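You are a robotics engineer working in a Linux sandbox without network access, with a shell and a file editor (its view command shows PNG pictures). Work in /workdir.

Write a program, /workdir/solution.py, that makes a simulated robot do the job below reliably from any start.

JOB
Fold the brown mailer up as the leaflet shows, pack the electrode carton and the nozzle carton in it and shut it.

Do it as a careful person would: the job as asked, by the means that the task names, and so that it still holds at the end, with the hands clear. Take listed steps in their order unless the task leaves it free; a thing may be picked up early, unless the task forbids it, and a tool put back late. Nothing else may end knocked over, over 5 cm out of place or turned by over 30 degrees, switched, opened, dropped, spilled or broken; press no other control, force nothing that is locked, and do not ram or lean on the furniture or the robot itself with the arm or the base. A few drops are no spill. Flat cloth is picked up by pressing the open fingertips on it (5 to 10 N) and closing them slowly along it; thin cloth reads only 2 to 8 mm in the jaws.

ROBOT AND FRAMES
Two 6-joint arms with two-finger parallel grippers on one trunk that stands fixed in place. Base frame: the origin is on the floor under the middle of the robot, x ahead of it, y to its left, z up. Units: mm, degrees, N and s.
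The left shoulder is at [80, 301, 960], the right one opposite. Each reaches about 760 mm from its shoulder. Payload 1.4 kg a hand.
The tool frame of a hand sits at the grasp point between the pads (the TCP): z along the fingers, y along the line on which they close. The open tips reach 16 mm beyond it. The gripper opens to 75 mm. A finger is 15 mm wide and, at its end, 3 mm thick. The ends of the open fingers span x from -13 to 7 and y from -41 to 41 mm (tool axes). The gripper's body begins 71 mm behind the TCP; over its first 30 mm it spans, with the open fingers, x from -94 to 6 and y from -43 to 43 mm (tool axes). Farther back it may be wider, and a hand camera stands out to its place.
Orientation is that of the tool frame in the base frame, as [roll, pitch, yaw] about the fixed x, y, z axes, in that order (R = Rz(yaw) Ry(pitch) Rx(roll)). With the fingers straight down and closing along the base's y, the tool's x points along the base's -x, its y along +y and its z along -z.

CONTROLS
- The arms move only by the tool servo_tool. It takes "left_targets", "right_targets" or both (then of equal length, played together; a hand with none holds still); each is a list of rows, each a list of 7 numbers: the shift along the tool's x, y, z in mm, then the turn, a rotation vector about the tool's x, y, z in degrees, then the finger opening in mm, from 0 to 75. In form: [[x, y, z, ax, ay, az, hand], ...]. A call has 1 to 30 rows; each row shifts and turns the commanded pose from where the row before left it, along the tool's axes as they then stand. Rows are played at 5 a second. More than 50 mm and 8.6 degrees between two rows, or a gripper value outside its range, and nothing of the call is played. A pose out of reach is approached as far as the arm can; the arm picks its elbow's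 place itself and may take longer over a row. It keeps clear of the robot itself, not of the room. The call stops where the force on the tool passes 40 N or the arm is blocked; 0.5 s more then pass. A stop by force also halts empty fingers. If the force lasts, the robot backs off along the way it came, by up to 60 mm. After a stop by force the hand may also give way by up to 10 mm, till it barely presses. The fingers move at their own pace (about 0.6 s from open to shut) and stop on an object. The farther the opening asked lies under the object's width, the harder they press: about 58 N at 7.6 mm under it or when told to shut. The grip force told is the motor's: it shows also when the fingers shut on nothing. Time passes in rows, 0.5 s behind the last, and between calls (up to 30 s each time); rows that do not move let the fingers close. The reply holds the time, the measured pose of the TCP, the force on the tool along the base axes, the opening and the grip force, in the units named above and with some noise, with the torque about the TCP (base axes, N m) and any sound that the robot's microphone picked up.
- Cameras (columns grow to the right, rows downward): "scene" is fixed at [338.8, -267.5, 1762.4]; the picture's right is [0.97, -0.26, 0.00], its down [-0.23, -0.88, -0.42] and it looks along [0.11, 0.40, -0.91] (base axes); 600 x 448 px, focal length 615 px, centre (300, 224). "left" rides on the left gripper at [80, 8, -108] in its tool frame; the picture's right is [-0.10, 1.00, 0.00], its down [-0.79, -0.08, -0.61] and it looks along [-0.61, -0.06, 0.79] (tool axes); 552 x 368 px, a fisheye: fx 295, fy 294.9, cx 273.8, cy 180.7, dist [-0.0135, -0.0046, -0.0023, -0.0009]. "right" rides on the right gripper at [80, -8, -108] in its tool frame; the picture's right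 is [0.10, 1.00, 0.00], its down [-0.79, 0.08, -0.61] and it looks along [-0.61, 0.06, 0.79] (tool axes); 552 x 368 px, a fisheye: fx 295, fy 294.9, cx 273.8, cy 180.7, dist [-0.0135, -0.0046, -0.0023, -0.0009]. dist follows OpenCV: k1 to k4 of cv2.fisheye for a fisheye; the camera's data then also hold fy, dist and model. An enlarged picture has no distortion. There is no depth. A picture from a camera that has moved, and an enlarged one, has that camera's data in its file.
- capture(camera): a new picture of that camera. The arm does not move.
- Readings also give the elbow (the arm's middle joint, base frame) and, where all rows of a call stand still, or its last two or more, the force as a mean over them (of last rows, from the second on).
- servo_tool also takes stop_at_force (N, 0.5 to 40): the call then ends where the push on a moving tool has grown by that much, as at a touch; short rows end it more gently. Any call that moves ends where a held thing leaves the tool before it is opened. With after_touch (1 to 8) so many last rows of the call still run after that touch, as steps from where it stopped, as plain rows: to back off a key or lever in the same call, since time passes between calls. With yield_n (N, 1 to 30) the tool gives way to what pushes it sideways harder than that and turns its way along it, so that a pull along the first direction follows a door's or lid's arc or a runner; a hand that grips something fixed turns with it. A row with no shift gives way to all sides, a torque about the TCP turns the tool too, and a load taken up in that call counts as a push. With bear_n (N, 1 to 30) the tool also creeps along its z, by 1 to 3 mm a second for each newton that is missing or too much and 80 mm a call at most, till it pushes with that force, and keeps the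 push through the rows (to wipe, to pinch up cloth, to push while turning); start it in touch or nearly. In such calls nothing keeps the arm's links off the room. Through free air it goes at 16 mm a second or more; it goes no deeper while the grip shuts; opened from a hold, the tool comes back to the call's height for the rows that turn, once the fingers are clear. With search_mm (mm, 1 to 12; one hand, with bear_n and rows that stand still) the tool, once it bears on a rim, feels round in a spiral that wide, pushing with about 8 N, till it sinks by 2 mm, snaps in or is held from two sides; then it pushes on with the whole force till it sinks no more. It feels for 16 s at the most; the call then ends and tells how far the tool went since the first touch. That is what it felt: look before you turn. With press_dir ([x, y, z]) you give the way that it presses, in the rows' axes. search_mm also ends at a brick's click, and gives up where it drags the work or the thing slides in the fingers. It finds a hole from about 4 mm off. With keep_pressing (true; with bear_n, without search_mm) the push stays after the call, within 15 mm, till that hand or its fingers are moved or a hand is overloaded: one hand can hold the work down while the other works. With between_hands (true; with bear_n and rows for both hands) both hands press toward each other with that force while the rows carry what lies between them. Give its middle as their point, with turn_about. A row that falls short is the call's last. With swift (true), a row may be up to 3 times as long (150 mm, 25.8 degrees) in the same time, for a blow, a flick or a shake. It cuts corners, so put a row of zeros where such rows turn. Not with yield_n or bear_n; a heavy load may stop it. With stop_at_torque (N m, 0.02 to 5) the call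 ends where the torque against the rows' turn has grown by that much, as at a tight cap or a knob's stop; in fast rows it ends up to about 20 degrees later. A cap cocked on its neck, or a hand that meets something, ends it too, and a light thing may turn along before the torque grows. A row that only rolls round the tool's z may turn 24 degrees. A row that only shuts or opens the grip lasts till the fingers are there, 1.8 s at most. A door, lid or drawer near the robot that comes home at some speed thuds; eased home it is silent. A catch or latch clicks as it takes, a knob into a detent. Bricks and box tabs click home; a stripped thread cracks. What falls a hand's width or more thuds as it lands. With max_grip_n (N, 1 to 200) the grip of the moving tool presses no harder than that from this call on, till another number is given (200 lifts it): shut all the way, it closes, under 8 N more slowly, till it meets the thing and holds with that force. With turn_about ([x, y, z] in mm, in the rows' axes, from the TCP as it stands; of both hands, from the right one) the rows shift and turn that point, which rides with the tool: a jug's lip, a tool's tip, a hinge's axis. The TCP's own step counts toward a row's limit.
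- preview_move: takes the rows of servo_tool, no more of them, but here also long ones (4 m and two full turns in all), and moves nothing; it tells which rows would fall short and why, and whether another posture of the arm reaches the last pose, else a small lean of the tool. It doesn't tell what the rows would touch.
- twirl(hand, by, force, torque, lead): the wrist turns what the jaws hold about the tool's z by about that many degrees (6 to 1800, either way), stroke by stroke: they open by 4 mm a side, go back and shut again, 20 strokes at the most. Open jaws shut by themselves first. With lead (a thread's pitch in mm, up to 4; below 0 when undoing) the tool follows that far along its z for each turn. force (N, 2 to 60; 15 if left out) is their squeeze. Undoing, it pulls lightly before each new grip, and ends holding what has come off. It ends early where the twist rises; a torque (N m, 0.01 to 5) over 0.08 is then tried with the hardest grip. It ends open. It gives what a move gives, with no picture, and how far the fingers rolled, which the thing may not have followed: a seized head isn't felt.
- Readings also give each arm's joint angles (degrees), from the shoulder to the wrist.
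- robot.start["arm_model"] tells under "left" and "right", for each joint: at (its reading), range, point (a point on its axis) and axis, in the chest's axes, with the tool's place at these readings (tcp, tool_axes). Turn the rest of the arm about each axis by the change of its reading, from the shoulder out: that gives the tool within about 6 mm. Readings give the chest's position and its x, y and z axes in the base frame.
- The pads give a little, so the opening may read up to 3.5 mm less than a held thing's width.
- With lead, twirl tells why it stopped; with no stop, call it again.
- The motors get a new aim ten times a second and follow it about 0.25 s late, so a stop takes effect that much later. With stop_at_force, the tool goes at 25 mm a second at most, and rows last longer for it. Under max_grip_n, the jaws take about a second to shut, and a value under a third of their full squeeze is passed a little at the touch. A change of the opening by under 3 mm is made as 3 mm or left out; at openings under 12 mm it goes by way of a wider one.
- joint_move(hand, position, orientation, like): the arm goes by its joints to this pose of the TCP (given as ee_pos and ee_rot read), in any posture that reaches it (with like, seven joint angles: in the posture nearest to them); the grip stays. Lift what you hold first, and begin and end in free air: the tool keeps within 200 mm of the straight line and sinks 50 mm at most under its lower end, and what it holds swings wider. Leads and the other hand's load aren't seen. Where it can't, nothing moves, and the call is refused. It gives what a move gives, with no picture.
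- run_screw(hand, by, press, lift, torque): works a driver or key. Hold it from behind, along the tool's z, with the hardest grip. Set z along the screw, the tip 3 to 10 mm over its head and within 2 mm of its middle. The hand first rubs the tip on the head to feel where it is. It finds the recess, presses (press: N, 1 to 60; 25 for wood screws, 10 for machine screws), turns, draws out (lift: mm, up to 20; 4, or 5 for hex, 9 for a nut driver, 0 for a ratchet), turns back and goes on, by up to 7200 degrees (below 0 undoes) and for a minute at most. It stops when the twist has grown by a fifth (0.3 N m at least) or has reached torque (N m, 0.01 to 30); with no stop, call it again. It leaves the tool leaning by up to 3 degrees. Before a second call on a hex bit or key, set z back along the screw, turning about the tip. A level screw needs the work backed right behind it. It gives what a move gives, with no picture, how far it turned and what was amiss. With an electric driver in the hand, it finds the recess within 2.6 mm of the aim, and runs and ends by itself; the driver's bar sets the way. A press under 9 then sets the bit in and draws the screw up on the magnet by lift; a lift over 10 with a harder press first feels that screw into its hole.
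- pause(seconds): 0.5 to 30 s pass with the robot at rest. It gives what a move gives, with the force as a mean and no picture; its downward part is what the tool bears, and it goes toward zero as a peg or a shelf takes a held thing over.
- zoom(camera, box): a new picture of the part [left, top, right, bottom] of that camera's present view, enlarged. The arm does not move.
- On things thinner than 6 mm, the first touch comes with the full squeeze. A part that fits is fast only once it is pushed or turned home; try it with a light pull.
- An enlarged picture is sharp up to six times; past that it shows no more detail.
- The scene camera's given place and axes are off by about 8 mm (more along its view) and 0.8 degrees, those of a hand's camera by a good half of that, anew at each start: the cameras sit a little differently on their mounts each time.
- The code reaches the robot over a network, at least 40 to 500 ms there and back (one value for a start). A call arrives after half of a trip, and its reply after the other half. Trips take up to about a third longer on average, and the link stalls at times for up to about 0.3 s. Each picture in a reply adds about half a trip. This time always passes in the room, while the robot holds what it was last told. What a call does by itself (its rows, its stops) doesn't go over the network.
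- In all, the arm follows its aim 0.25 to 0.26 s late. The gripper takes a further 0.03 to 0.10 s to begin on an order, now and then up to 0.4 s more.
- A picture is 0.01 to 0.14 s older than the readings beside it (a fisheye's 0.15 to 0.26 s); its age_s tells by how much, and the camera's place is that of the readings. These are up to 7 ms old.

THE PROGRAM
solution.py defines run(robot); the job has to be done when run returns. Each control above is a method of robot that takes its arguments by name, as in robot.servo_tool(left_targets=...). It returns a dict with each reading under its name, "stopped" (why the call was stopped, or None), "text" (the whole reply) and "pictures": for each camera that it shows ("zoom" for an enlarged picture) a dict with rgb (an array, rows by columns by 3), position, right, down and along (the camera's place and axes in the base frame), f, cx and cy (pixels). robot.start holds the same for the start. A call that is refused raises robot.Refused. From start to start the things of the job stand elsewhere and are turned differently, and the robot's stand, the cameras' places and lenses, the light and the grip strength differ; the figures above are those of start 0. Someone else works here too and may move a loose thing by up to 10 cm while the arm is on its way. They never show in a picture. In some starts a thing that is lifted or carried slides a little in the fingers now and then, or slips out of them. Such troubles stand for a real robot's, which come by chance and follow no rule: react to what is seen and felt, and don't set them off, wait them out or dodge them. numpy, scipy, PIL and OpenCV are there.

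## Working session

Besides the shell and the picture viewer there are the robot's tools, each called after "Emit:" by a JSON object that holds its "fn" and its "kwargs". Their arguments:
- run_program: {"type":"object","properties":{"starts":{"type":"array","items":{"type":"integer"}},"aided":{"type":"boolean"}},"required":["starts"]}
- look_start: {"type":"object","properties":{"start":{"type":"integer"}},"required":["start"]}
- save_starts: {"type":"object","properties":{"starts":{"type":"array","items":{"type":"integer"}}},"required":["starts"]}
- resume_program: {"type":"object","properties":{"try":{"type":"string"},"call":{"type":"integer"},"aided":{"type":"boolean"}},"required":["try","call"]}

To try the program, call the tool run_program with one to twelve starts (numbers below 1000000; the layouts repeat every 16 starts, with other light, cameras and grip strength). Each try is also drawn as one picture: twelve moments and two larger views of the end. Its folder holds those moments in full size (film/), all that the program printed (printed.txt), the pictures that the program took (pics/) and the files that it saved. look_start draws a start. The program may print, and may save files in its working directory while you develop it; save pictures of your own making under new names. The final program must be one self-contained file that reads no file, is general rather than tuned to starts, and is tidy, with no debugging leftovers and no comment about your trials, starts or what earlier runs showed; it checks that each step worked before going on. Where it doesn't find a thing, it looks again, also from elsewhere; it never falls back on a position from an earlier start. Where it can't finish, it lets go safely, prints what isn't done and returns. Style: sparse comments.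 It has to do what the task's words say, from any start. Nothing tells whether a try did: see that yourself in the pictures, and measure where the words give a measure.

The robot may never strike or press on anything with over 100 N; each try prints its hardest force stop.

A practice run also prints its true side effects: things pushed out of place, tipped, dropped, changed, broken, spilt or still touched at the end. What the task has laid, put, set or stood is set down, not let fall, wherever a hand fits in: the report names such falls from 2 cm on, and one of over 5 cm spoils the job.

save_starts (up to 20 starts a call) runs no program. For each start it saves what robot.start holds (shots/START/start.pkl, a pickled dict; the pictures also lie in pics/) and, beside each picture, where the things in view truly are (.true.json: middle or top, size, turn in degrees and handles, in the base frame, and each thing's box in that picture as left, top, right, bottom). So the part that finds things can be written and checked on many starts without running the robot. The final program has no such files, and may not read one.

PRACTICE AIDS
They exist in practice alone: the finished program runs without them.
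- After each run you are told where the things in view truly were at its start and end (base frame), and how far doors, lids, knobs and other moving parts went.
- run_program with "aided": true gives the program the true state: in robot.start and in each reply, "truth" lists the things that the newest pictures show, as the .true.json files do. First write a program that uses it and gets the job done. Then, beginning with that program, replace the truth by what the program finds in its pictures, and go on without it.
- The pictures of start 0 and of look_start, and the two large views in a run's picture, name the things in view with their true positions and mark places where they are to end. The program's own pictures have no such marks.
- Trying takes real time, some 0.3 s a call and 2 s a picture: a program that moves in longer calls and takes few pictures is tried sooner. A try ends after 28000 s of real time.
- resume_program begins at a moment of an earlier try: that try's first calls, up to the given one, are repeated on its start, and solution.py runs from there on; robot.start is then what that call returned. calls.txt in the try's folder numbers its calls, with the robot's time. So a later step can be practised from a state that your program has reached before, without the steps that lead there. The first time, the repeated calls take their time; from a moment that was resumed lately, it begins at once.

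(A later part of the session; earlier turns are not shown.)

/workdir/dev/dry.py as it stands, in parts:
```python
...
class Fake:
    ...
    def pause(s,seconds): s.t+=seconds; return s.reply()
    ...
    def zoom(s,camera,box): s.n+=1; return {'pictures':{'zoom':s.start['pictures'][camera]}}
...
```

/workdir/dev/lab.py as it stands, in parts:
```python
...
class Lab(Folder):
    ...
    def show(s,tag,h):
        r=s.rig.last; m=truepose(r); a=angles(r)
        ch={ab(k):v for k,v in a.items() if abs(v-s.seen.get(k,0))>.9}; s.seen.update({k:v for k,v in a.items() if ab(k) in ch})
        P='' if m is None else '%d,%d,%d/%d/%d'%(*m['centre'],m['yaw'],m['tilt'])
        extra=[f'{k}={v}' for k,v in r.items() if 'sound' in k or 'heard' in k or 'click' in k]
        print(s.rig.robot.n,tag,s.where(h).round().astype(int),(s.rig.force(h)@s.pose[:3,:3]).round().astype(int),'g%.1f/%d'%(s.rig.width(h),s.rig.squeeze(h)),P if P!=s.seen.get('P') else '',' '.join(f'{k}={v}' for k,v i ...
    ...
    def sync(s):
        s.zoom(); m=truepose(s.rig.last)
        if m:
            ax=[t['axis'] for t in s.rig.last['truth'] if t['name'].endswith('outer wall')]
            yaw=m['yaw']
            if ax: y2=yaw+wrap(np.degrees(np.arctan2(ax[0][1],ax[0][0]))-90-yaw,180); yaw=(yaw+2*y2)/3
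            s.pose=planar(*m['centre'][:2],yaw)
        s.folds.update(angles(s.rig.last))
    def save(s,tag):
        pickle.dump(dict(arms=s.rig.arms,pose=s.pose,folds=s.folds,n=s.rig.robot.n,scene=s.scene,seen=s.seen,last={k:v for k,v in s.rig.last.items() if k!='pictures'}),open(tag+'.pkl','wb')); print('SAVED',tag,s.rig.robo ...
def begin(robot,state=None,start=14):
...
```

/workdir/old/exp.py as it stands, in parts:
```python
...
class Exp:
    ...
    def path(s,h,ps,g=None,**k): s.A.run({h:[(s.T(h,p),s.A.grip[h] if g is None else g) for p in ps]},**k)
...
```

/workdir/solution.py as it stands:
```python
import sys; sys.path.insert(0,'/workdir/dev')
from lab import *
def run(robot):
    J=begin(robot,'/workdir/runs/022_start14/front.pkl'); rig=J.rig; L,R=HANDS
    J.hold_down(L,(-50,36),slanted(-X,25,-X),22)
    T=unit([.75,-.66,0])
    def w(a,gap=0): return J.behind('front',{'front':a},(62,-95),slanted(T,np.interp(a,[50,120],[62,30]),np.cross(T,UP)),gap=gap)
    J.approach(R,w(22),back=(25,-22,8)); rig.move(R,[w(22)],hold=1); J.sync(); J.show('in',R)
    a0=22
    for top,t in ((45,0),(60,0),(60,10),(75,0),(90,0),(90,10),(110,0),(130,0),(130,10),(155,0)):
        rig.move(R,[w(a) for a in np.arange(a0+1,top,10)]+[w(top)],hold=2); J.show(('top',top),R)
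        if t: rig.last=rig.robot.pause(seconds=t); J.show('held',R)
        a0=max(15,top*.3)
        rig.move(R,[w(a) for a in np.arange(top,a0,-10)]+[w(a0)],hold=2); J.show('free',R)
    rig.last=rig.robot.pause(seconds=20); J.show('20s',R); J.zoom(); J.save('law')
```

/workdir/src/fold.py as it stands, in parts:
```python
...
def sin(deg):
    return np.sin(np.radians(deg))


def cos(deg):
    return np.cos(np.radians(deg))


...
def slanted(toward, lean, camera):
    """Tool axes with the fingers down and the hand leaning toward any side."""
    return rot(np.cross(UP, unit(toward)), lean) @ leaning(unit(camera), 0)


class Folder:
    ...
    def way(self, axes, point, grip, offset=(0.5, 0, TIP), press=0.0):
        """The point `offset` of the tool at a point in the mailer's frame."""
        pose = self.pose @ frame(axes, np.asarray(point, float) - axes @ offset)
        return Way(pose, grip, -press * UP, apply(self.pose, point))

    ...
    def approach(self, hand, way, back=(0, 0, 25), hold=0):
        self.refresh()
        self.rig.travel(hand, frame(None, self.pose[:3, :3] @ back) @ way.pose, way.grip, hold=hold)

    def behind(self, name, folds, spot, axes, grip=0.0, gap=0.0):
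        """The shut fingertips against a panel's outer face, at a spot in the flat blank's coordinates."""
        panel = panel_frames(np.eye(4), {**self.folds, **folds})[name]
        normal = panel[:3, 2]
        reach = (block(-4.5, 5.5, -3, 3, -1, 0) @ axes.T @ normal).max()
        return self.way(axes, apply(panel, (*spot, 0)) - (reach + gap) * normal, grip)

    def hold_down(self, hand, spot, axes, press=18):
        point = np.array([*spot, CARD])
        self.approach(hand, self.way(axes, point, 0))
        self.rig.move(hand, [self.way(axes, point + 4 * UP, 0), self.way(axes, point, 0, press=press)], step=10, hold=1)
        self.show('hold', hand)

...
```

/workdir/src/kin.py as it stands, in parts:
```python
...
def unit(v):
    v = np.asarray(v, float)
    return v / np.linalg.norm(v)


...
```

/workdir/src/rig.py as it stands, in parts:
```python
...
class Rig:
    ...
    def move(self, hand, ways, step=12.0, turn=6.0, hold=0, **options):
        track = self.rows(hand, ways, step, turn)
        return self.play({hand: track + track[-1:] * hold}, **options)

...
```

```bash
cd /workdir; cat src/rig.py src/fold.py dev/lab.py dev/dry.py
```

```text
from shapes import *

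STIFFNESS = np.array([240, 240, 240, 22, 20, 15.0])
OTHER = {'left': 'right', 'right': 'left'}
FINGERS_DOWN = np.diag([-1, 1, -1.0])
PARK = {hand: frame(FINGERS_DOWN, (270, 440 * s, 970)) for hand, s in SIDE.items()}


class Trouble(Exception):
    pass


class Way:
    """A pose of the tool, its opening, and the force that it is to exert at a point."""

    def __init__(self, pose, grip, force=None, at=None):
        self.pose, self.grip, self.force = pose, float(np.clip(grip, 0, 75)), force
        self.at = pose[:3, 3] if at is None else at


class Arm:
    """Maps between an arm's readings and where it truly is."""

    def __init__(self, hand, start):
        self.hand = hand
        self.offsets, self.base, self.mount = np.zeros(6), np.eye(4), np.eye(4)
        self.command, self.grip = read_pose(start, hand), float(start[hand + '_grip_width'])

    def true(self, reading):
        return self.base @ fk(self.hand, ik(self.hand, reading)[0] + self.offsets)

    def joints_for(self, way):
        q = ik(self.hand, inv(self.base) @ way.pose)[0]
        if way.force is not None:
            q = q + np.degrees(jacobian(self.hand, q, way.at)[:3].T @ way.force / STIFFNESS)
        return q - self.offsets

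    def margin(self, way):
        return min(ik(self.hand, inv(self.base) @ way.pose)[1] + 2, joint_margin(self.joints_for(way)))


class Rig:
    def __init__(self, robot):
        self.robot, self.last = robot, robot.start
        self.arms = {hand: Arm(hand, robot.start) for hand in HANDS}
        self.things = np.zeros((0, 3))
        self.sounds = []
        self.random = np.random.default_rng(0)

    def pose(self, hand):
        return self.arms[hand].true(read_pose(self.last, hand))

    def width(self, hand):
        return self.last[hand + '_grip_width']

    def squeeze(self, hand):
        return self.last[hand + '_grasp_force']

    def force(self, hand):
        return np.array(self.last.get(hand + '_mean force', self.last[hand + '_ft_force']), float)

    def resync(self, hand):
        """The command is the measured pose plus the joints' deflection under the measured load."""
        reading = read_pose(self.last, hand)
        q = ik(hand, reading)[0]
        load = np.r_[self.last[hand + '_ft_force'], self.last[hand + '_wrist_torque']]
        self.arms[hand].command = fk(hand, q - np.degrees(jacobian(hand, q, reading[:3, 3]).T @ load / STIFFNESS))

    def play(self, tracks, **options):
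        """tracks: for each hand one (commanded pose, opening) a row. Tells whether all were played."""
        for first in range(0, len(next(iter(tracks.values()))), 30):
            rows = {}
            for hand, track in tracks.items():
                arm, rows[hand + '_targets'] = self.arms[hand], []
                for pose, grip in track[first:first + 30]:
                    rows[hand + '_targets'].append([*untwist(inv(arm.command) @ pose).round(4).tolist(), grip])
                    arm.command, arm.grip = pose, grip
            self.last = self.robot.servo_tool(**rows, **options)
            self.sounds += [key + str(value) for key, value in self.last.items() if 'click' in key + str(value)[:200]]
            if self.last['stopped'] or 'out of reach' in self.last['text']:
                log('INTERRUPTED', self.last['stopped'], [k for k in self.last if 'reach' in k])
                for hand in tracks:
                    self.resync(hand)
                return False
        return True

    def rows(self, hand, ways, step, turn):
        arm = self.arms[hand]
        track, pose, grip = [], arm.command, arm.grip
        for way in ways:
            if arm.margin(way) < 0.5:
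                raise Trouble(f'the {hand} hand cannot reach {way.pose[:3, 3].round()}')
            goal = fk(hand, arm.joints_for(way))
            d = untwist(inv(pose) @ goal)
            n = max(1, int(np.ceil(max(np.linalg.norm(d[:3]) / step, np.linalg.norm(d[3:]) / turn))))
            track += [(between(pose, goal, (i + 1) / n), way.grip) for i in range(n)]
            pose, grip = goal, way.grip
        return track

    def move(self, hand, ways, step=12.0, turn=6.0, hold=0, **options):
        track = self.rows(hand, ways, step, turn)
        return self.play({hand: track + track[-1:] * hold}, **options)

    def obstacles(self, hand):
        other = OTHER[hand]
        q = ik(other, self.pose(other))[0]
        return np.concatenate([self.things, SHELF, arm_points(other, q, self.width(other))])

    def clearance(self, hand, q, grip, points):
        return min(arm_gap(hand, q, grip, points), height_over_table(hand, q, grip))

    def route(self, hand, start, goal, grip, room=18.0):
        """Joint angles to pass on a free way, or None. Near its ends the way may be as tight as they are."""
        points = self.obstacles(hand)
        ends = [(fk(hand, q), self.clearance(hand, q, grip, points) - 2) for q in (start, goal)]
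        probes = hand_corners(hand, grip)[::5]

        def free(a, b):
            n = int(abs(b - a) @ (7, 7, 6, 4, 3.5, 1.8) / 20) + 2
            for f in sorted(np.arange(1, n + 1) / n, key=lambda f: (f * 2.618) % 1):
                q = a + (b - a) * f
                at = apply(fk(hand, q), probes)
                need = min(room, *(gap + 0.2 * np.linalg.norm(at - apply(end, probes), axis=1).max() for end, gap in ends))
                if self.clearance(hand, q, grip, points) < need:
                    return False
            return True

        def outlets(q):
            pose = fk(hand, q)
            back, side = -pose[:3, 2], np.array([0, SIDE[hand], 0])
            shifts = [60 * UP, 60 * back, 130 * UP, 80 * side + 60 * UP, 120 * back, 150 * side + 120 * UP]
            shifts += list(self.random.normal((-20, 50 * SIDE[hand], 70), 60, (8, 3)))
            found = [ik(hand, frame(None, shift) @ pose) for shift in shifts]
            return [q] + [v for v, margin in found if margin > 3 and free(q, v)]

        if free(start, goal):
            return [goal]
        pairs = [(a, b) for bs in [outlets(goal)] for a in outlets(start) for b in bs]
        pairs.sort(key=lambda p: abs(p[0] - start).max() + abs(p[1] - p[0]).max() + abs(goal - p[1]).max())
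        for a, b in pairs[1:40]:
            if free(a, b):
                return [a, b, goal]
        park = ik(hand, PARK[hand])[0]
        for a, b in pairs[:40]:
            if free(a, park) and free(park, b):
                return [a, park, b, goal]
        return None

    def travel(self, hand, pose, grip=None, hold=0):
        arm = self.arms[hand]
        way = Way(pose, arm.grip if grip is None else grip)
        if arm.margin(way) < 0.5:
            raise Trouble(f'the {hand} hand cannot reach {pose[:3, 3].round()}')
        start, goal = ik(hand, self.pose(hand))[0], ik(hand, pose)[0]
        stations = self.route(hand, start, goal, max(way.grip, min(arm.grip, self.width(hand))))
        if stations is None:
            raise Trouble(f'the {hand} hand has no free way to {pose[:3, 3].round()}')
        q, track = ik(hand, arm.command)[0], []
        for station in stations:
            if station is start:
                continue
            target = arm.joints_for(Way(fk(hand, station), 0))
            for n in range(1, 80):
                poses = [fk(hand, q + (target - q) * i / n) for i in range(n + 1)]
                steps = np.array([untwist(inv(a) @ b) for a, b in zip(poses, poses[1:])])
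                if (np.linalg.norm(steps.reshape(-1, 2, 3), axis=2) < (42, 8.3)).all():
                    break
            track += [(p, way.grip) for p in poses[1:]]
            q = target
        if not self.play({hand: track + track[-1:] * hold}):
            raise Trouble(f'the {hand} hand was stopped on its way')

    def park(self, hand):
        if np.linalg.norm(self.pose(hand)[:3, 3] - PARK[hand][:3, 3]) > 20:
            self.travel(hand, PARK[hand])
from rig import *

SPRING = 19.0
X, Y = np.array([1.0, 0, 0]), np.array([0, 1.0, 0])


def sin(deg):
    return np.sin(np.radians(deg))


def cos(deg):
    return np.cos(np.radians(deg))


def leaning(camera, lean):
    """Tool axes with the fingers down and the hand leaning toward its camera's side."""
    return aim(-cos(lean) * UP - sin(lean) * camera, camera)


def slanted(toward, lean, camera):
    """Tool axes with the fingers down and the hand leaning toward any side."""
    return rot(np.cross(UP, unit(toward)), lean) @ leaning(unit(camera), 0)


class Folder:
    def __init__(self, rig):
        self.rig, self.pose, self.folds = rig, None, {}

    def way(self, axes, point, grip, offset=(0.5, 0, TIP), press=0.0):
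        """The point `offset` of the tool at a point in the mailer's frame."""
        pose = self.pose @ frame(axes, np.asarray(point, float) - axes @ offset)
        return Way(pose, grip, -press * UP, apply(self.pose, point))

    def where(self, hand, offset=(0.5, 0, TIP)):
        return apply(inv(self.pose) @ self.rig.pose(hand), offset)

    def refresh(self):
        self.rig.things = mailer_points(self.pose, self.folds)

    def approach(self, hand, way, back=(0, 0, 25), hold=0):
        self.refresh()
        self.rig.travel(hand, frame(None, self.pose[:3, :3] @ back) @ way.pose, way.grip, hold=hold)

    def behind(self, name, folds, spot, axes, grip=0.0, gap=0.0):
        """The shut fingertips against a panel's outer face, at a spot in the flat blank's coordinates."""
        panel = panel_frames(np.eye(4), {**self.folds, **folds})[name]
        normal = panel[:3, 2]
        reach = (block(-4.5, 5.5, -3, 3, -1, 0) @ axes.T @ normal).max()
        return self.way(axes, apply(panel, (*spot, 0)) - (reach + gap) * normal, grip)

    def hold_down(self, hand, spot, axes, press=18):
        point = np.array([*spot, CARD])
        self.approach(hand, self.way(axes, point, 0))
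        self.rig.move(hand, [self.way(axes, point + 4 * UP, 0), self.way(axes, point, 0, press=press)], step=10, hold=1)
        self.show('hold', hand)

    def raise_flap(self, hand, hinge, out, camera, lean, length, stroke, strokes):
        """One fingertip bears down beside the crease, the other grips the flap's edge, and the hand rolls.
        Each stroke leaves the flap standing higher. Returns the pivot and the angle that the flap keeps."""
        rig, hinge = self.rig, np.array([*hinge, 0.0])
        upright = leaning(camera, lean)
        inner = -np.sign(upright[:, 1] @ out)
        corner = np.clip(0.5 + lean / 5, -3.5, 4.5)

        def axes(roll):
            return rot(np.cross(out, UP), roll) @ upright

        def on_pivot(roll, grip, width=None, press=22):
            return self.way(axes(roll), pivot, grip, (corner, inner * (grip if width is None else width) / 2, TIP), press)

        def astride(z, grip, press=0):
            middle = hinge + out * (length + min(6, (75 - length - 3) / 2) - 37.5) + z * UP
            return self.way(axes(-2.6), middle, grip, (corner, 0, TIP), press)

        self.approach(hand, astride(0, 75))
        rig.move(hand, [astride(5, 75), astride(1.5, 75, 16)], step=10, hold=2); self.show('down', hand)
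        rig.move(hand, [astride(1.5, length - 1, 16)], hold=3, max_grip_n=14); self.show('close', hand)
        width = rig.width(hand)
        pivot = self.where(hand, (corner, inner * width / 2, TIP))
        spare, angle = width - length, 0.0
        for i in range(strokes):
            if i:
                span = spare + length * cos(angle)
                rig.move(hand, [on_pivot(0, length + 11)], turn=8)
                rig.move(hand, [on_pivot(0, span - 6, span)], hold=3); self.show('grip', hand)
                width = rig.width(hand)
            rig.move(hand, [on_pivot(stroke, width - 6, width - 1)], turn=4, hold=1); self.show('roll', hand)
            angle += stroke + (0 if i else 2.6) - SPRING
            rig.move(hand, [on_pivot(stroke, length + 11)], hold=2); self.show('free', hand)
        return on_pivot, angle

    def front_wall(self):
        rig, hand = self.rig, 'right'
        on_pivot, angle = self.raise_flap(hand, (55, -51.5), -Y, X, 15, 59.5, 38, 3)
        rig.move(hand, [on_pivot(0, 60)], turn=8)
        rig.move(hand, [on_pivot(0, 30, press=15), on_pivot(0, 0, 6, press=10)], hold=5, max_grip_n=30); self.show('pinch', hand)
        base = self.where(hand)
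        for roll in (19,):
            rig.move(hand, [self.way(rot(-X, roll) @ leaning(X, 15), base, 0, press=4)], turn=4, hold=2); self.show('over', hand)
            rig.move(hand, [self.way(rot(-X, roll - SPRING) @ leaning(X, 15), base + 2 * UP, 0)], hold=1); self.show('back', hand)
            rig.move(hand, [self.way(rot(-X, roll - SPRING) @ leaning(X, 15), base + 3 * UP, 24)], hold=2); self.show('free', hand)
        rig.move(hand, [self.way(leaning(X, 15), base + 80 * UP, 24)], step=25); self.show('up', hand)
        self.folds['front'] = 90

    def back_wall(self):
        rig, hand = self.rig, 'right'
        on_pivot, angle = self.raise_flap(hand, (104, 51.5), Y, -X, 0, 56.3, 48, 2)
        away = on_pivot(48, 67, press=0)
        rig.move(hand, [away, Way(away.pose @ frame(None, (0, 0, -50)), 67)]); self.show('away', hand)
        self.folds['back'] = angle
import sys,pickle,os
sys.path.insert(0,'/workdir/src')
from fold import *
np.set_printoptions(precision=1,suppress=True,linewidth=170)
def tname(n): return n[13:].replace(' wall top',' top').replace(' wall','').replace('lid wing','wing').replace('tuck flap','tuck').replace('lid tuck','tuck').replace('lid flap','tuck')
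def angles(r): return {tname(t['name']):round(t['now'],1) for t in r.get('truth',[]) if 'now' in t}
def truepose(r):
    m=[t for t in r.get('truth',[]) if t['name']=='brown mailer']
    return m[0] if m else None
def ab(k): return k.replace('left ','L').replace('right ','R').replace('front ear','fe').replace('back ear','be')
class Count:
    def __init__(s,robot,n=0): s.r=robot; s.n=n; s.start=robot.start; s.Refused=robot.Refused
    def __getattr__(s,k):
        f=getattr(s.r,k)
        def g(**a): r=f(**a); s.n+=1; return r
        return g
class Lab(Folder):
    seen={}
    def show(s,tag,h):
        r=s.rig.last; m=truepose(r); a=angles(r)
        ch={ab(k):v for k,v in a.items() if abs(v-s.seen.get(k,0))>.9}; s.seen.update({k:v for k,v in a.items() if ab(k) in ch})
        P='' if m is None else '%d,%d,%d/%d/%d'%(*m['centre'],m['yaw'],m['tilt'])
        extra=[f'{k}={v}' for k,v in r.items() if 'sound' in k or 'heard' in k or 'click' in k]
        print(s.rig.robot.n,tag,s.where(h).round().astype(int),(s.rig.force(h)@s.pose[:3,:3]).round().astype(int),'g%.1f/%d'%(s.rig.width(h),s.rig.squeeze(h)),P if P!=s.seen.get('P') else '',' '.join(f'{k}={v}' for k,v in ch.items()),*extra); s.seen['P']=P
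    def zoom(s,w=150):
        from cam import View
        u,v=View(s.scene).project(apply(s.pose,(0,20,40))); s.rig.last['truth']=s.rig.robot.zoom(camera='scene',box=[int(u-w),int(v-w*.75),int(u+w),int(v+w*.75)]).get('truth',[])
    def cap(s,h): s.rig.last['truth']=s.rig.robot.capture(camera=h).get('truth',[])
    def sync(s):
        s.zoom(); m=truepose(s.rig.last)
        if m:
            ax=[t['axis'] for t in s.rig.last['truth'] if t['name'].endswith('outer wall')]
            yaw=m['yaw']
            if ax: y2=yaw+wrap(np.degrees(np.arctan2(ax[0][1],ax[0][0]))-90-yaw,180); yaw=(yaw+2*y2)/3
            s.pose=planar(*m['centre'][:2],yaw)
        s.folds.update(angles(s.rig.last))
    def save(s,tag):
        pickle.dump(dict(arms=s.rig.arms,pose=s.pose,folds=s.folds,n=s.rig.robot.n,scene=s.scene,seen=s.seen,last={k:v for k,v in s.rig.last.items() if k!='pictures'}),open(tag+'.pkl','wb')); print('SAVED',tag,s.rig.robot.n)
def begin(robot,state=None,start=14):
    robot=Count(robot,1)
    if state: d=pickle.load(open(state,'rb')); robot.start=d['last']
    J=Lab(Rig(robot))
    if state:
        J.rig.arms=d['arms']; J.pose=d['pose']; J.folds=d['folds']; robot.n=d['n']; J.scene=d['scene']; J.seen=d['seen']
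        if hasattr(robot.r,'place'): robot.r.place(J)
    else:
        cal=pickle.load(open(f'/workdir/dev/cal{start}.pkl','rb'))
        for h in HANDS: a=J.rig.arms[h]; a.offsets=cal[h]['dq']; a.base=frame(None,(0,0,3 if h=='right' else 1))@cal[h]['base']; a.mount=cal[h]['mount']
        J.scene=pickle.load(open(f'/workdir/shots/{start}/start.pkl','rb'))['pictures']['scene']; J.pose=planar(374,60,-85.6)
    return J
import sys,pickle,importlib.util,os,time
sys.path.insert(0,'/workdir/src')
from rig import *
class Fake:
    class Refused(Exception): pass
    def __init__(s,start):
        s.start=pickle.load(open(f'/workdir/shots/{start}/start.pkl','rb')); s.start['truth']=[]
        s.g={h:75 for h in HANDS}; s.T={h:frame(FINGERS_DOWN,(260,480*SIDE[h],980)) for h in HANDS}; s.t=0; s.n=0; s.start.update({k:v for k,v in s.reply().items() if k!='pictures'})
    def place(s,J):
        for h in HANDS: s.T[h]=J.rig.arms[h].command; s.g[h]=J.rig.arms[h].grip
        J.rig.last=s.reply()
    def reply(s):
        r={'stopped':None,'text':'','t':s.t,'truth':[],'pictures':{}}; s.n+=1
        for h in HANDS:
            r[h+'_ee_pos']=s.T[h][:3,3]; r[h+'_ee_rot']=Ro.from_matrix(s.T[h][:3,:3]).as_euler('xyz',degrees=True)
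            r[h+'_mean force']=r[h+'_ft_force']=r[h+'_wrist_torque']=[0,0,0]; r[h+'_grip_width']=s.g[h]+4*(20<s.g[h]<65); r[h+'_grasp_force']=0
        return r
    def servo_tool(s,left_targets=None,right_targets=None,**k):
        rows={'left':left_targets,'right':right_targets}; worst={}
        for i in range(len(left_targets or right_targets)):
            s.t+=.2
            for h in HANDS:
                if rows[h]:
                    row=np.array(rows[h][i]); assert np.linalg.norm(row[:3])<=50 and np.linalg.norm(row[3:6])<=8.6
                    s.T[h]=s.T[h]@twist(row[:6]); s.g[h]=row[6]; q,m=ik(h,s.T[h]); o=OTHER[h]
                    for k,v,lim in (('limit',m,4),('other',arm_gap(h,q,s.g[h],arm_points(o,ik(o,s.T[o])[0],s.g[o])),20),('shelf',arm_gap(h,q,s.g[h],SHELF),20)):
                        if v<lim: worst[k]=min(worst.get(k,99),round(v))
        s.t+=.7
        if worst: print('DRY: call',s.n,worst)
        return s.reply()
    def pause(s,seconds): s.t+=seconds; return s.reply()
    def capture(s,camera): s.n+=1; return {'pictures':{camera:s.start['pictures'][camera]}}
    def zoom(s,camera,box): s.n+=1; return {'pictures':{'zoom':s.start['pictures'][camera]}}
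if __name__=='__main__':
    spec=importlib.util.spec_from_file_location('sol','/workdir/solution.py'); m=importlib.util.module_from_spec(spec); spec.loader.exec_module(m)
    os.chdir('/tmp'); f=Fake(int(sys.argv[1])); t=time.time(); m.run(f); print('calls',f.n,'time',round(f.t),'cpu',round(time.time()-t))
```

View /workdir/v/leaf.png

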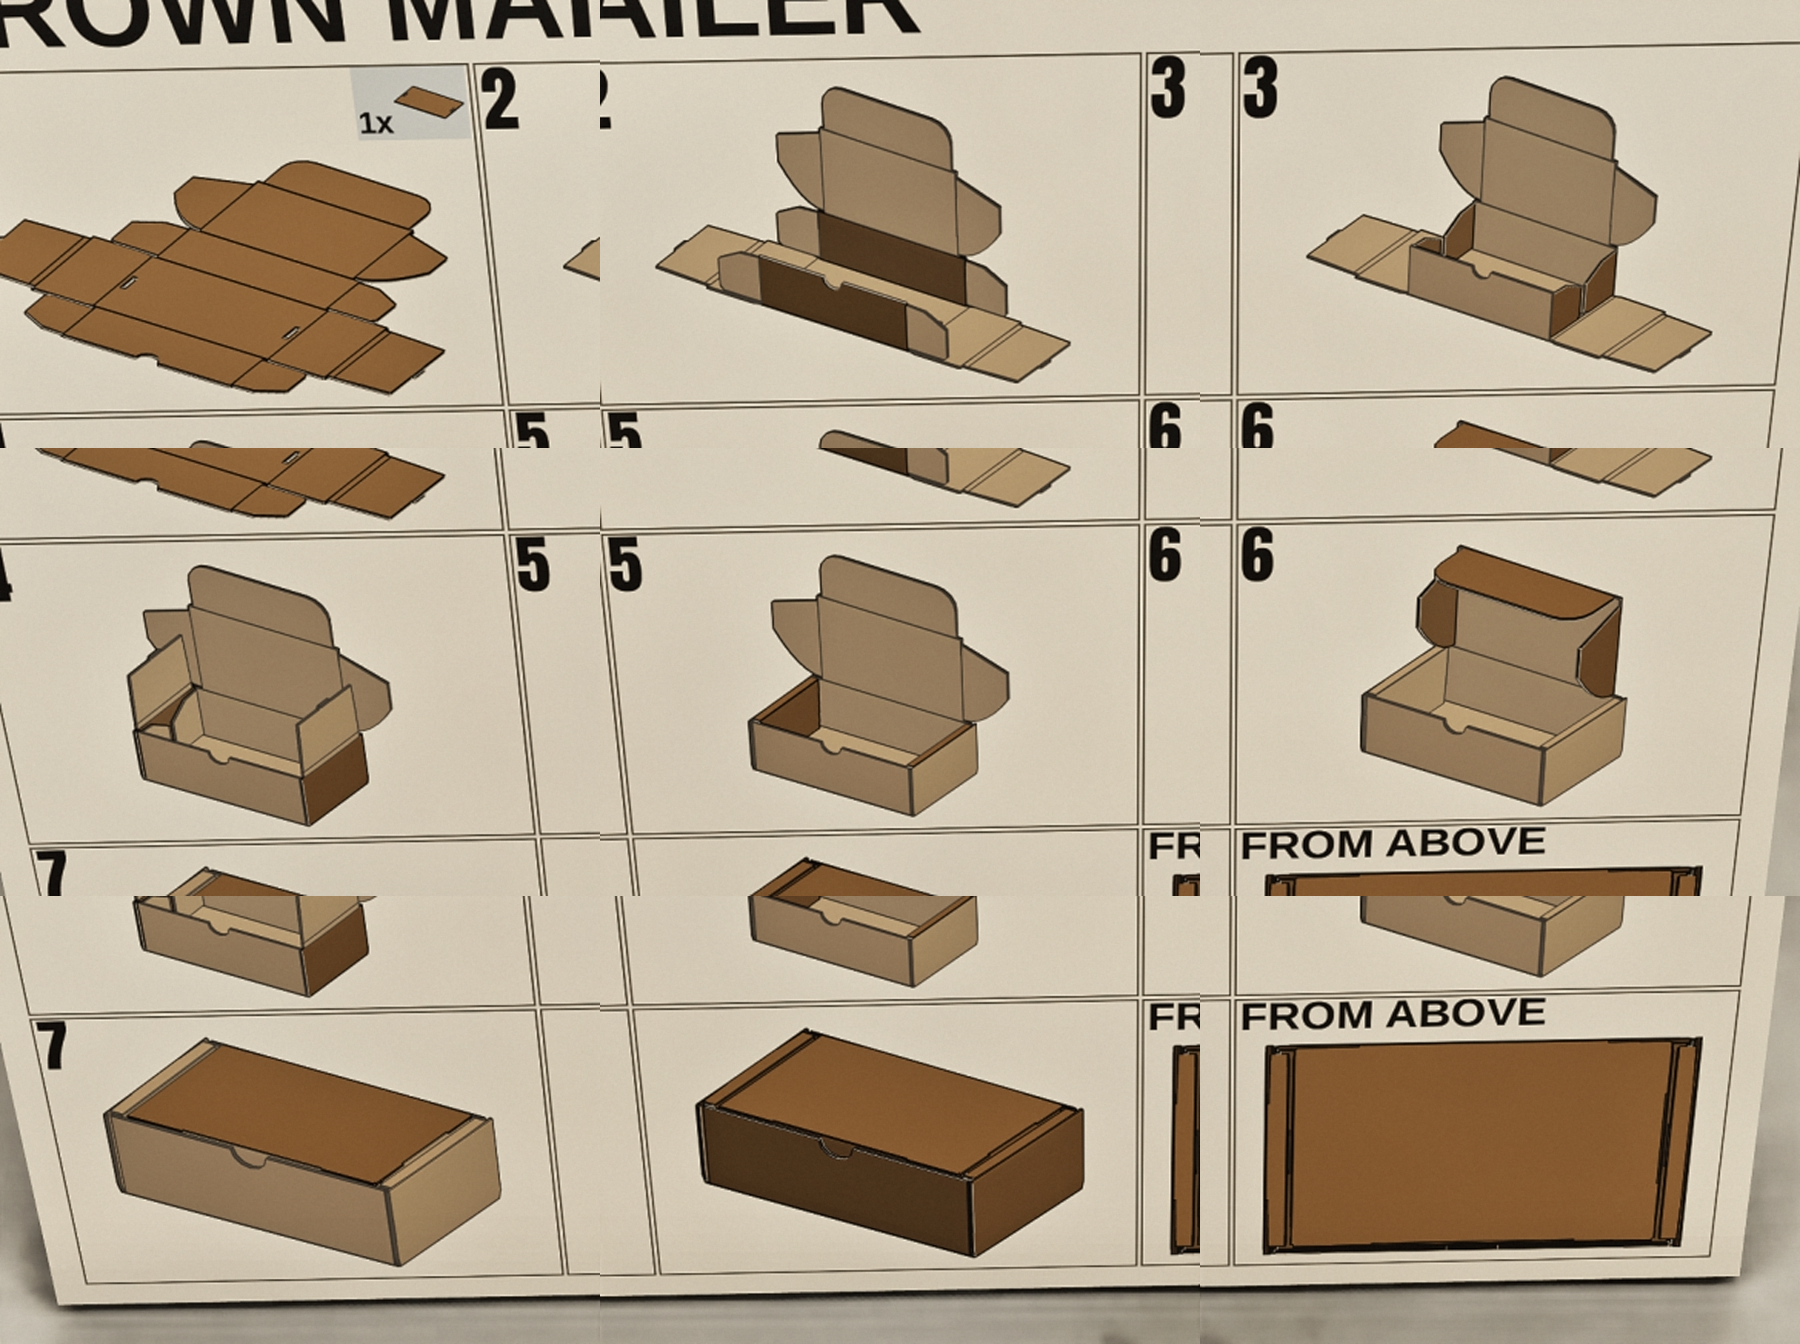

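View /workdir/start0/pics/000_scene.png

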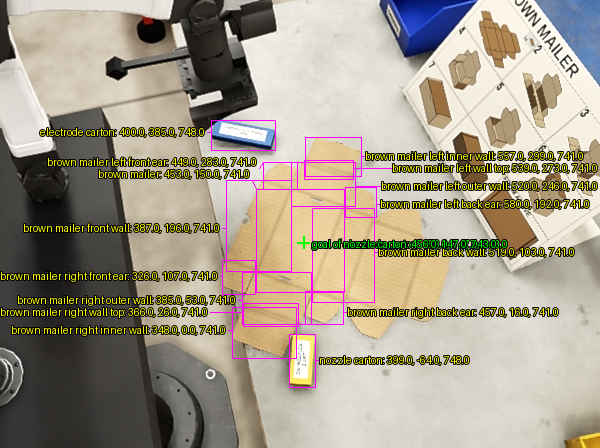

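```bash
cd /workdir; cat > solution.py <<'E'
import sys; sys.path.insert(0,'/workdir/dev')
from lab import *
def run(robot):
    J=begin(robot,'/workdir/runs/022_start14/front.pkl'); rig=J.rig; L,R=HANDS
    J.hold_down(L,(-50,36),slanted(-X,25,-X),22)
    T=unit([.9,-.4,0])
    def w(a,gap=0): return J.behind('front',{'front':a},(68,-97),slanted(T,np.interp(a,[50,120],[50,30]),np.cross(T,UP)),gap=gap)
    J.approach(R,w(22),back=(10,-25,8)); rig.move(R,[w(22)],hold=1); J.sync(); J.show('in',R)
    a0=22
    for top,t in ((45,0),(60,0),(60,10),(75,0),(90,0),(90,10),(110,0),(130,0),(130,10),(155,0)):
        rig.move(R,[w(a) for a in np.arange(a0+1,top,10)]+[w(top)],hold=2); J.show(('top',top),R)
        if t: rig.last=rig.robot.pause(seconds=t); J.show('held',R)
        a0=max(20,top*.35)
        rig.move(R,[w(a) for a in np.arange(top,a0,-10)]+[w(a0)],hold=2); J.show('free',R)
    rig.last=rig.robot.pause(seconds=20); J.show('20s',R); J.zoom(); J.save('law')
E
python3 dev/dry.py 14 2>&1 | tail -40
```

```text
24 hold [-69  14 -16] [0 0 0] g0.0/0  
Traceback (most recent call last):
  File "/workdir/dev/dry.py", line 36, in <module>
    os.chdir('/tmp'); f=Fake(int(sys.argv[1])); t=time.time(); m.run(f); print('calls',f.n,'time',round(f.t),'cpu',round(time.time()-t))
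                                                               ~~~~~^^^
  File "/workdir/solution.py", line 8, in run
    J.approach(R,w(22),back=(10,-25,8)); rig.move(R,[w(22)],hold=1); J.sync(); J.show('in',R)
    ~~~~~~~~~~^^^^^^^^^^^^^^^^^^^^^^^^^
  File "/workdir/src/fold.py", line 42, in approach
    self.rig.travel(hand, frame(None, self.pose[:3, :3] @ back) @ way.pose, way.grip, hold=hold)
    ~~~~~~~~~~~~~~~^^^^^^^^^^^^^^^^^^^^^^^^^^^^^^^^^^^^^^^^^^^^^^^^^^^^^^^^^^^^^^^^^^^^^^^^^^^^^
  File "/workdir/src/rig.py", line 157, in travel
    raise Trouble(f'the {hand} hand has no free way to {pose[:3, 3].round()}')
rig.Trouble: the right hand has no free way to [268. -43. 771.]
```

```bash
cd /workdir; cat > solution.py <<'E'
import sys; sys.path.insert(0,'/workdir/dev')
from lab import *
def run(robot):
    J=begin(robot,'/workdir/runs/022_start14/front.pkl'); rig=J.rig; L,R=HANDS
    J.hold_down(L,(-50,36),slanted(-X,25,-X),22)
    A=slanted(-Y,28,X)
    def w(a,gap=0):
        if a>70: return J.behind('front',{'front':a},(55,-101),A)
        e=np.array([55,-51.5-59.5*cos(a),1.5+59.5*sin(a)])
        return J.way(A,e+A[:,2]*9-np.array([0,cos(28),sin(28)])*(4+gap),0)
    J.approach(R,w(25,8),back=(0,-5,30)); rig.move(R,[w(25,8),w(25)],hold=1); J.sync(); J.show('in',R)
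    a0=25
    for top,t in ((45,0),(60,0),(60,10),(75,0),(90,0),(90,10),(110,0),(130,0),(130,10),(155,0)):
        rig.move(R,[w(a) for a in np.arange(a0+1,top,10)]+[w(top)],hold=2); J.show(('top',top),R)
        if t: rig.last=rig.robot.pause(seconds=t); J.show('held',R)
        a0=max(20,top*.35)
        rig.move(R,[w(a) for a in np.arange(top,a0,-10)]+[w(a0,4)],hold=2); J.show('free',R)
    rig.last=rig.robot.pause(seconds=20); J.show('20s',R); J.zoom(); J.save('law')
E
python3 dev/dry.py 14 2>&1 | grep -v '^[0-9]' | tail -40
```

```text
DRY: call 4 {'shelf': 16}
DRY: call 5 {'shelf': 8}
DRY: call 7 {'shelf': 17}
DRY: call 8 {'shelf': 8}
DRY: call 9 {'shelf': 13}
DRY: call 10 {'shelf': 9}
DRY: call 11 {'shelf': 14}
DRY: call 13 {'shelf': 9}
DRY: call 14 {'shelf': 14}
DRY: call 15 {'shelf': 13}
DRY: call 16 {'shelf': 18}
DRY: call 17 {'shelf': 18}
DRY: call 20 {'shelf': 18}
DRY: call 21 {'other': 17}
DRY: call 22 {'other': 17}
DRY: call 23 {'other': 4}
DRY: call 24 {'other': 4}
DRY: call 25 {'other': 4}
DRY: call 27 {'other': 4}
DRY: call 28 {'other': -12}
DRY: call 29 {'other': -12}
SAVED law 52
calls 32 time 112 cpu 1
```

```bash
cd /workdir; sed -i 's/J.hold_down(L,(-50,36),slanted(-X,25,-X),22)/J.hold_down(L,(-66,30),slanted(-X,32,-X),22)/; s/(55,-101)/(62,-101)/; s/\[55,-51.5/[62,-51.5/' solution.py; python3 dev/dry.py 14 2>&1 | grep -v '^[0-9]' | tail -8
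```

```text
DRY: call 23 {'other': 3}
DRY: call 24 {'other': 3}
DRY: call 25 {'other': 3}
DRY: call 27 {'other': 3}
DRY: call 28 {'other': 3}
DRY: call 29 {'other': 2}
SAVED law 52
calls 32 time 112 cpu 1
```

Emit:
{"fn": "resume_program", "kwargs": {"try": "022_start14", "call": 22, "aided": true}}

```text
start 14: the program crashed; ended at 44 s after 0 calls; force stops 0; side effects: none; picture: runs/023_start14/film.png
truly, at the start (base frame, mm): brown mailer middle [374.0, 60.0, 741.0], turned -86.0 degrees; electrode carton middle [340.0, 415.0, 748.0], turned 61.0 degrees; brown mailer inside top [378.0, 61.0, 743.0], turned -86.0 degrees; nozzle carton middle [440.0, -198.0, 748.0], turned 62.0 degrees; brown mailer left wall top middle [362.0, 211.0, 741.0], turned to -0.0 degrees (shut 90.0, open 0.0); brown mailer left outer wall middle [365.0, 178.0, 741.0], turned to -0.0 degrees (shut 90.0, open 0.0); brown mailer right front ear middle [303.0, -53.0, 741.0], turned to -0.0 degrees (shut 90.0, open 0.0); brown mailer left inner wall middle [360.0, 243.0, 741.0], turned to -0.0 degrees (shut 90.0, open 0.0); brown mailer left front ear middle [286.0, 161.0, 741.0], turned to -0.0 degrees (shut 90.0, open 0.0); brown mailer left back ear middle [445.0, 174.0, 741.0], turned to 0.0 degrees (shut 90.0, open 0.0); brown mailer front wall middle [293.0, 54.0, 741.0], turned to 0.0 degrees (shut 90.0, open 0.0); brown mailer right outer wall middle [383.0, -57.0, 741.0], turned to -0.0 degrees (shut 90.0, open 0.0); brown mailer right wall top middle [385.0, -90.0, 741.0], turned to -0.0 degrees (shut 90.0, open 0.0); brown mailer right inner wall middle [388.0, -122.0, 741.0], turned to -0.0 degrees (shut 90.0, open 0.0); brown mailer back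 wall middle [455.0, 67.0, 741.0], turned to -0.0 degrees (shut 90.0, open 0.0); brown mailer left lid wing middle [526.0, 171.0, 741.0], turned to 0.0 degrees (shut 90.0, open 0.0)
truly, at the end (base frame, mm): brown mailer middle [385.0, 57.0, 742.0], turned -85.0 degrees; electrode carton middle [340.0, 415.0, 748.0], turned 61.0 degrees; brown mailer inside top [389.0, 58.0, 743.0], turned -85.0 degrees; nozzle carton middle [440.0, -198.0, 748.0], turned 62.0 degrees; brown mailer right front ear middle [318.0, -57.0, 754.0], turned to 0.0 degrees (shut 90.0, open 0.0); brown mailer front wall middle [307.0, 50.0, 754.0], turned to 25.9 degrees (shut 90.0, open 0.0); brown mailer right outer wall middle [396.0, -60.0, 742.0], turned to 0.1 degrees (shut 90.0, open 0.0); brown mailer right wall top middle [399.0, -93.0, 742.0], turned to -0.1 degrees (shut 90.0, open 0.0); brown mailer right inner wall middle [402.0, -125.0, 742.0], turned to -0.0 degrees (shut 90.0, open 0.0); brown mailer left front ear middle [298.0, 157.0, 754.0], turned to -0.0 degrees (shut 90.0, open 0.0); brown mailer right back ear middle [474.0, -42.0, 742.0], turned to 0.0 degrees (shut 90.0, open 0.0); brown mailer back wall middle [465.0, 65.0, 742.0], turned to -0.0 degrees (shut 90.0, open 0.0); brown mailer left outer wall middle [374.0, 175.0, 742.0], turned to 0.1 degrees (shut 90.0, open 0.0); brown mailer left wall top middle [371.0, 207.0, 742.0], turned to -0.1 degrees (shut 90.0, open 0.0); brown mailer left back ear middle [454.0, 172.0, 742.0], turned to 0.2 degrees (shut 90.0, open 0.0); brown mailer right lid wing middle [554.0, -26.0, 742.0], turned to 0.5 degrees (shut 90.0, open 0.0)
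truly, parts that move: brown mailer left wall top turns from 90 (shut) to 0 (open) degrees: -0 at the start, -0.1 to -0 on the way, -0.1 at the end; brown mailer left outer wall turns from 90 (shut) to 0 (open) degrees: -0 at the start, -0 to 0.4 on the way, 0.1 at the end; brown mailer right front ear turns from 90 (shut) to 0 (open) degrees: -0 at the start, -0 to -0 on the way, 0 at the end; brown mailer left inner wall turns from 90 (shut) to 0 (open) degrees: -0 at the start, -0 to -0 on the way, -0 at the end; brown mailer left front ear turns from 90 (shut) to 0 (open) degrees: -0 at the start, -0 to -0 on the way, -0 at the end; brown mailer left back ear turns from 90 (shut) to 0 (open) degrees: 0 at the start, 0 to 0.2 on the way, 0.2 at the end; brown mailer front wall turns from 90 (shut) to 0 (open) degrees: 0 at the start, 0 to 56.8 on the way, 25.9 at the end; brown mailer right outer wall turns from 90 (shut) to 0 (open) degrees: -0 at the start, -0 to 0.4 on the way, 0.1 at the end
Traceback (most recent call last):
  File "solution.py", line 4, in run
    J=begin(robot,'/workdir/runs/022_start14/front.pkl'); rig=J.rig; L,R=HANDS
  File "/workdir/dev/lab.py", line 45, in begin
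    if hasattr(robot.r,'place'): robot.r.place(J)
                                 ~~~~~~~~~~~~~^^^
TypeError: Robot.__getattr__.<locals>.call() takes 0 positional arguments but 1 was given
```

Emit:
{"fn": "resume_program", "kwargs": {"try": "022_start14", "call": 22, "aided": true}}

```text
start 14: the program ran to its end; ended at 158 s after 30 calls; force stops 0; side effects: sp box is still touched; picture: runs/024_start14/film.png
truly, at the start (base frame, mm): brown mailer middle [374.0, 60.0, 741.0], turned -86.0 degrees; electrode carton middle [340.0, 415.0, 748.0], turned 61.0 degrees; brown mailer inside top [378.0, 61.0, 743.0], turned -86.0 degrees; nozzle carton middle [440.0, -198.0, 748.0], turned 62.0 degrees; brown mailer left wall top middle [362.0, 211.0, 741.0], turned to -0.0 degrees (shut 90.0, open 0.0); brown mailer left outer wall middle [365.0, 178.0, 741.0], turned to -0.0 degrees (shut 90.0, open 0.0); brown mailer right front ear middle [303.0, -53.0, 741.0], turned to -0.0 degrees (shut 90.0, open 0.0); brown mailer left inner wall middle [360.0, 243.0, 741.0], turned to -0.0 degrees (shut 90.0, open 0.0); brown mailer left front ear middle [286.0, 161.0, 741.0], turned to -0.0 degrees (shut 90.0, open 0.0); brown mailer left back ear middle [445.0, 174.0, 741.0], turned to 0.0 degrees (shut 90.0, open 0.0); brown mailer front wall middle [293.0, 54.0, 741.0], turned to 0.0 degrees (shut 90.0, open 0.0); brown mailer right outer wall middle [383.0, -57.0, 741.0], turned to -0.0 degrees (shut 90.0, open 0.0); brown mailer right wall top middle [385.0, -90.0, 741.0], turned to -0.0 degrees (shut 90.0, open 0.0); brown mailer right inner wall middle [388.0, -122.0, 741.0], turned to -0.0 degrees (shut 90.0, open 0.0); brown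 mailer back wall middle [455.0, 67.0, 741.0], turned to -0.0 degrees (shut 90.0, open 0.0); brown mailer left lid wing middle [526.0, 171.0, 741.0], turned to 0.0 degrees (shut 90.0, open 0.0)
truly, at the end (base frame, mm): brown mailer middle [395.0, 52.0, 741.0], turned -79.0 degrees; electrode carton middle [340.0, 415.0, 748.0], turned 61.0 degrees; brown mailer inside top [399.0, 53.0, 743.0], turned -79.0 degrees; nozzle carton middle [441.0, -198.0, 748.0], turned 61.0 degrees; brown mailer left outer wall middle [372.0, 168.0, 742.0], turned to 0.2 degrees (shut 90.0, open 0.0); brown mailer left back ear middle [452.0, 173.0, 742.0], turned to 0.2 degrees (shut 90.0, open 0.0); brown mailer front wall middle [318.0, 37.0, 754.0], turned to 25.7 degrees (shut 90.0, open 0.0); brown mailer right front ear middle [340.0, -68.0, 754.0], turned to 0.0 degrees (shut 90.0, open 0.0); brown mailer left wall top middle [365.0, 200.0, 742.0], turned to -0.1 degrees (shut 90.0, open 0.0); brown mailer back wall middle [474.0, 68.0, 742.0], turned to 0.1 degrees (shut 90.0, open 0.0); brown mailer left front ear middle [298.0, 143.0, 754.0], turned to -0.0 degrees (shut 90.0, open 0.0); brown mailer left inner wall middle [359.0, 232.0, 742.0], turned to -0.0 degrees (shut 90.0, open 0.0); brown mailer left lid wing middle [533.0, 180.0, 742.0], turned to 0.4 degrees (shut 90.0, open 0.0); brown mailer right outer wall middle [418.0, -63.0, 742.0], turned to 0.1 degrees (shut 90.0, open 0.0); brown mailer lid middle [552.0, 84.0, 742.0], turned to -0.1 degrees (shut 90.0, open 0.0); brown mailer right wall top middle [424.0, -96.0, 742.0], turned to -0.0 degrees (shut 90.0, open 0.0)
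truly, parts that move: brown mailer left wall top turns from 90 (shut) to 0 (open) degrees: -0 at the start, -0.1 to -0 on the way, -0.1 at the end; brown mailer left outer wall turns from 90 (shut) to 0 (open) degrees: -0 at the start, -0 to 0.2 on the way, 0.2 at the end; brown mailer right front ear turns from 90 (shut) to 0 (open) degrees: -0 at the start, -0 to -0 on the way, 0 at the end; brown mailer left inner wall turns from 90 (shut) to 0 (open) degrees: -0 at the start, -0 to -0 on the way, -0 at the end; brown mailer left front ear turns from 90 (shut) to 0 (open) degrees: -0 at the start, -0 to -0 on the way, -0 at the end; brown mailer left back ear turns from 90 (shut) to 0 (open) degrees: 0 at the start, 0 to 0.2 on the way, 0.2 at the end; brown mailer front wall turns from 90 (shut) to 0 (open) degrees: 0 at the start, 0 to 51 on the way, 25.7 at the end; brown mailer right outer wall turns from 90 (shut) to 0 (open) degrees: -0 at the start, -0 to 0.2 on the way, 0.1 at the end
24 hold [-69  22   0] [-2  0 28] g0.0/42 385,57,741/-85/0 
27 in [  61 -104   19] [ 0 -2  1] g0.0/0  
28 ('top', 45) [ 61 -96  32] [ 0 -1 -3] g0.0/0  front=40.3
29 free [  62 -108   12] [0 1 1] g0.0/0  front=26.4
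30 ('top', 60) [ 65 -86  40] [ 1 -2 -3] g0.0/0 387,56,742/-83/0 front=49.2
31 free [  62 -108   13] [1 0 2] g0.0/0 387,56,741/-83/0 front=26.4
32 ('top', 60) [ 63 -86  41] [ 1 -2 -3] g0.0/0 389,55,742/-82/0 front=47.6
33 held [ 63 -86  41] [ 1 -2 -2] g0.0/0 389,55,741/-82/0 
34 free [  62 -107   14] [0 0 1] g0.0/0  front=26.4
35 ('top', 75) [ 66 -75  46] [ 2 -4 -1] g0.0/0 394,53,741/-79/0 front=51.0
36 free [  61 -106   19] [0 0 1] g0.0/0  front=25.8
37 ('top', 90) [ 62 -53  54] [ 2 -2  0] g0.0/0  
38 free [  61 -103   23] [1 0 1] g0.0/0  
39 ('top', 90) [ 62 -53  55] [ 2 -1  1] g0.0/0  
40 held [ 62 -53  55] [ 1 -1  0] g0.0/0  
41 free [  63 -102   24] [0 0 2] g0.0/0  
42 ('top', 110) [ 63 -35  54] [ 2 -2  1] g0.0/0 395,53,741/-79/0 
43 free [ 62 -98  30] [1 0 1] g0.0/0  
44 ('top', 130) [ 63 -20  45] [ 1 -1  1] g0.0/0  
45 free [ 62 -94  35] [0 0 1] g0.0/0  
46 ('top', 130) [ 64 -20  45] [ 2 -2  1] g0.0/0  
47 held [ 64 -20  45] [ 1 -1  1] g0.0/0  
48 free [ 63 -94  36] [-1  1  1] g0.0/0  
49 ('top', 155) [63 -5 28] [ 1 -2  1] g0.0/0  
50 free [ 62 -86  42] [0 1 1] g0.0/0  
51 20s [ 63 -86  41] [0 0 1] g0.0/0 395,52,741/-79/0 
SAVED law 52
```

```bash
cd /workdir; cat > solution.py <<'E'
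import sys; sys.path.insert(0,'/workdir/dev')
from lab import *
def run(robot):
    J=begin(robot,'/workdir/runs/022_start14/front.pkl'); rig=J.rig; L,R=HANDS
    J.hold_down(L,(22,44),slanted(unit([-1,.5,0]),42,unit([-1,.5,0])),24)
    A=slanted(-Y,28,X)
    def w(a,gap=0):
        if a>65: return J.behind('front',{'front':a},(30,-97),A)
        e=np.array([30,-51.5-59.5*cos(a),1.5+59.5*sin(a)])
        return J.way(A,e+A[:,2]*14-np.array([0,cos(28),sin(28)])*(4+gap),0)
    J.approach(R,w(25,8),back=(0,-5,30)); rig.move(R,[w(25,8),w(25)],hold=1); J.sync(); J.show('in',R)
    a0=25
    for top,t in ((75,0),(75,10),(90,0),(105,0),(105,10),(125,0),(145,0),(165,0)):
        rig.move(R,[w(a) for a in np.arange(a0+1,top,10)]+[w(top)],hold=2); J.show(('top',top),R)
        if t: rig.last=rig.robot.pause(seconds=t); J.show('held',R)
        a0=max(20,top*.35)
        rig.move(R,[w(a) for a in np.arange(top,a0,-10)]+[w(a0,4)],hold=2); J.show('free',R)
    rig.last=rig.robot.pause(seconds=20); J.show('20s',R); J.zoom(); J.save('law')
E
python3 dev/dry.py 14 2>&1 | grep -v '^[0-9]' | tail -28
```

```text
DRY: call 4 {'shelf': 15}
DRY: call 5 {'shelf': 6}
DRY: call 7 {'shelf': 15}
DRY: call 8 {'shelf': 11}
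DRY: call 9 {'shelf': 16}
DRY: call 11 {'shelf': 11}
DRY: call 12 {'shelf': 16}
DRY: call 13 {'shelf': 16}
DRY: call 19 {'other': 19}
DRY: call 20 {'other': 19}
DRY: call 21 {'other': 6}
DRY: call 22 {'other': 6}
DRY: call 23 {'other': 0}
DRY: call 24 {'other': 0}
SAVED law 47
calls 27 time 97 cpu 1
```

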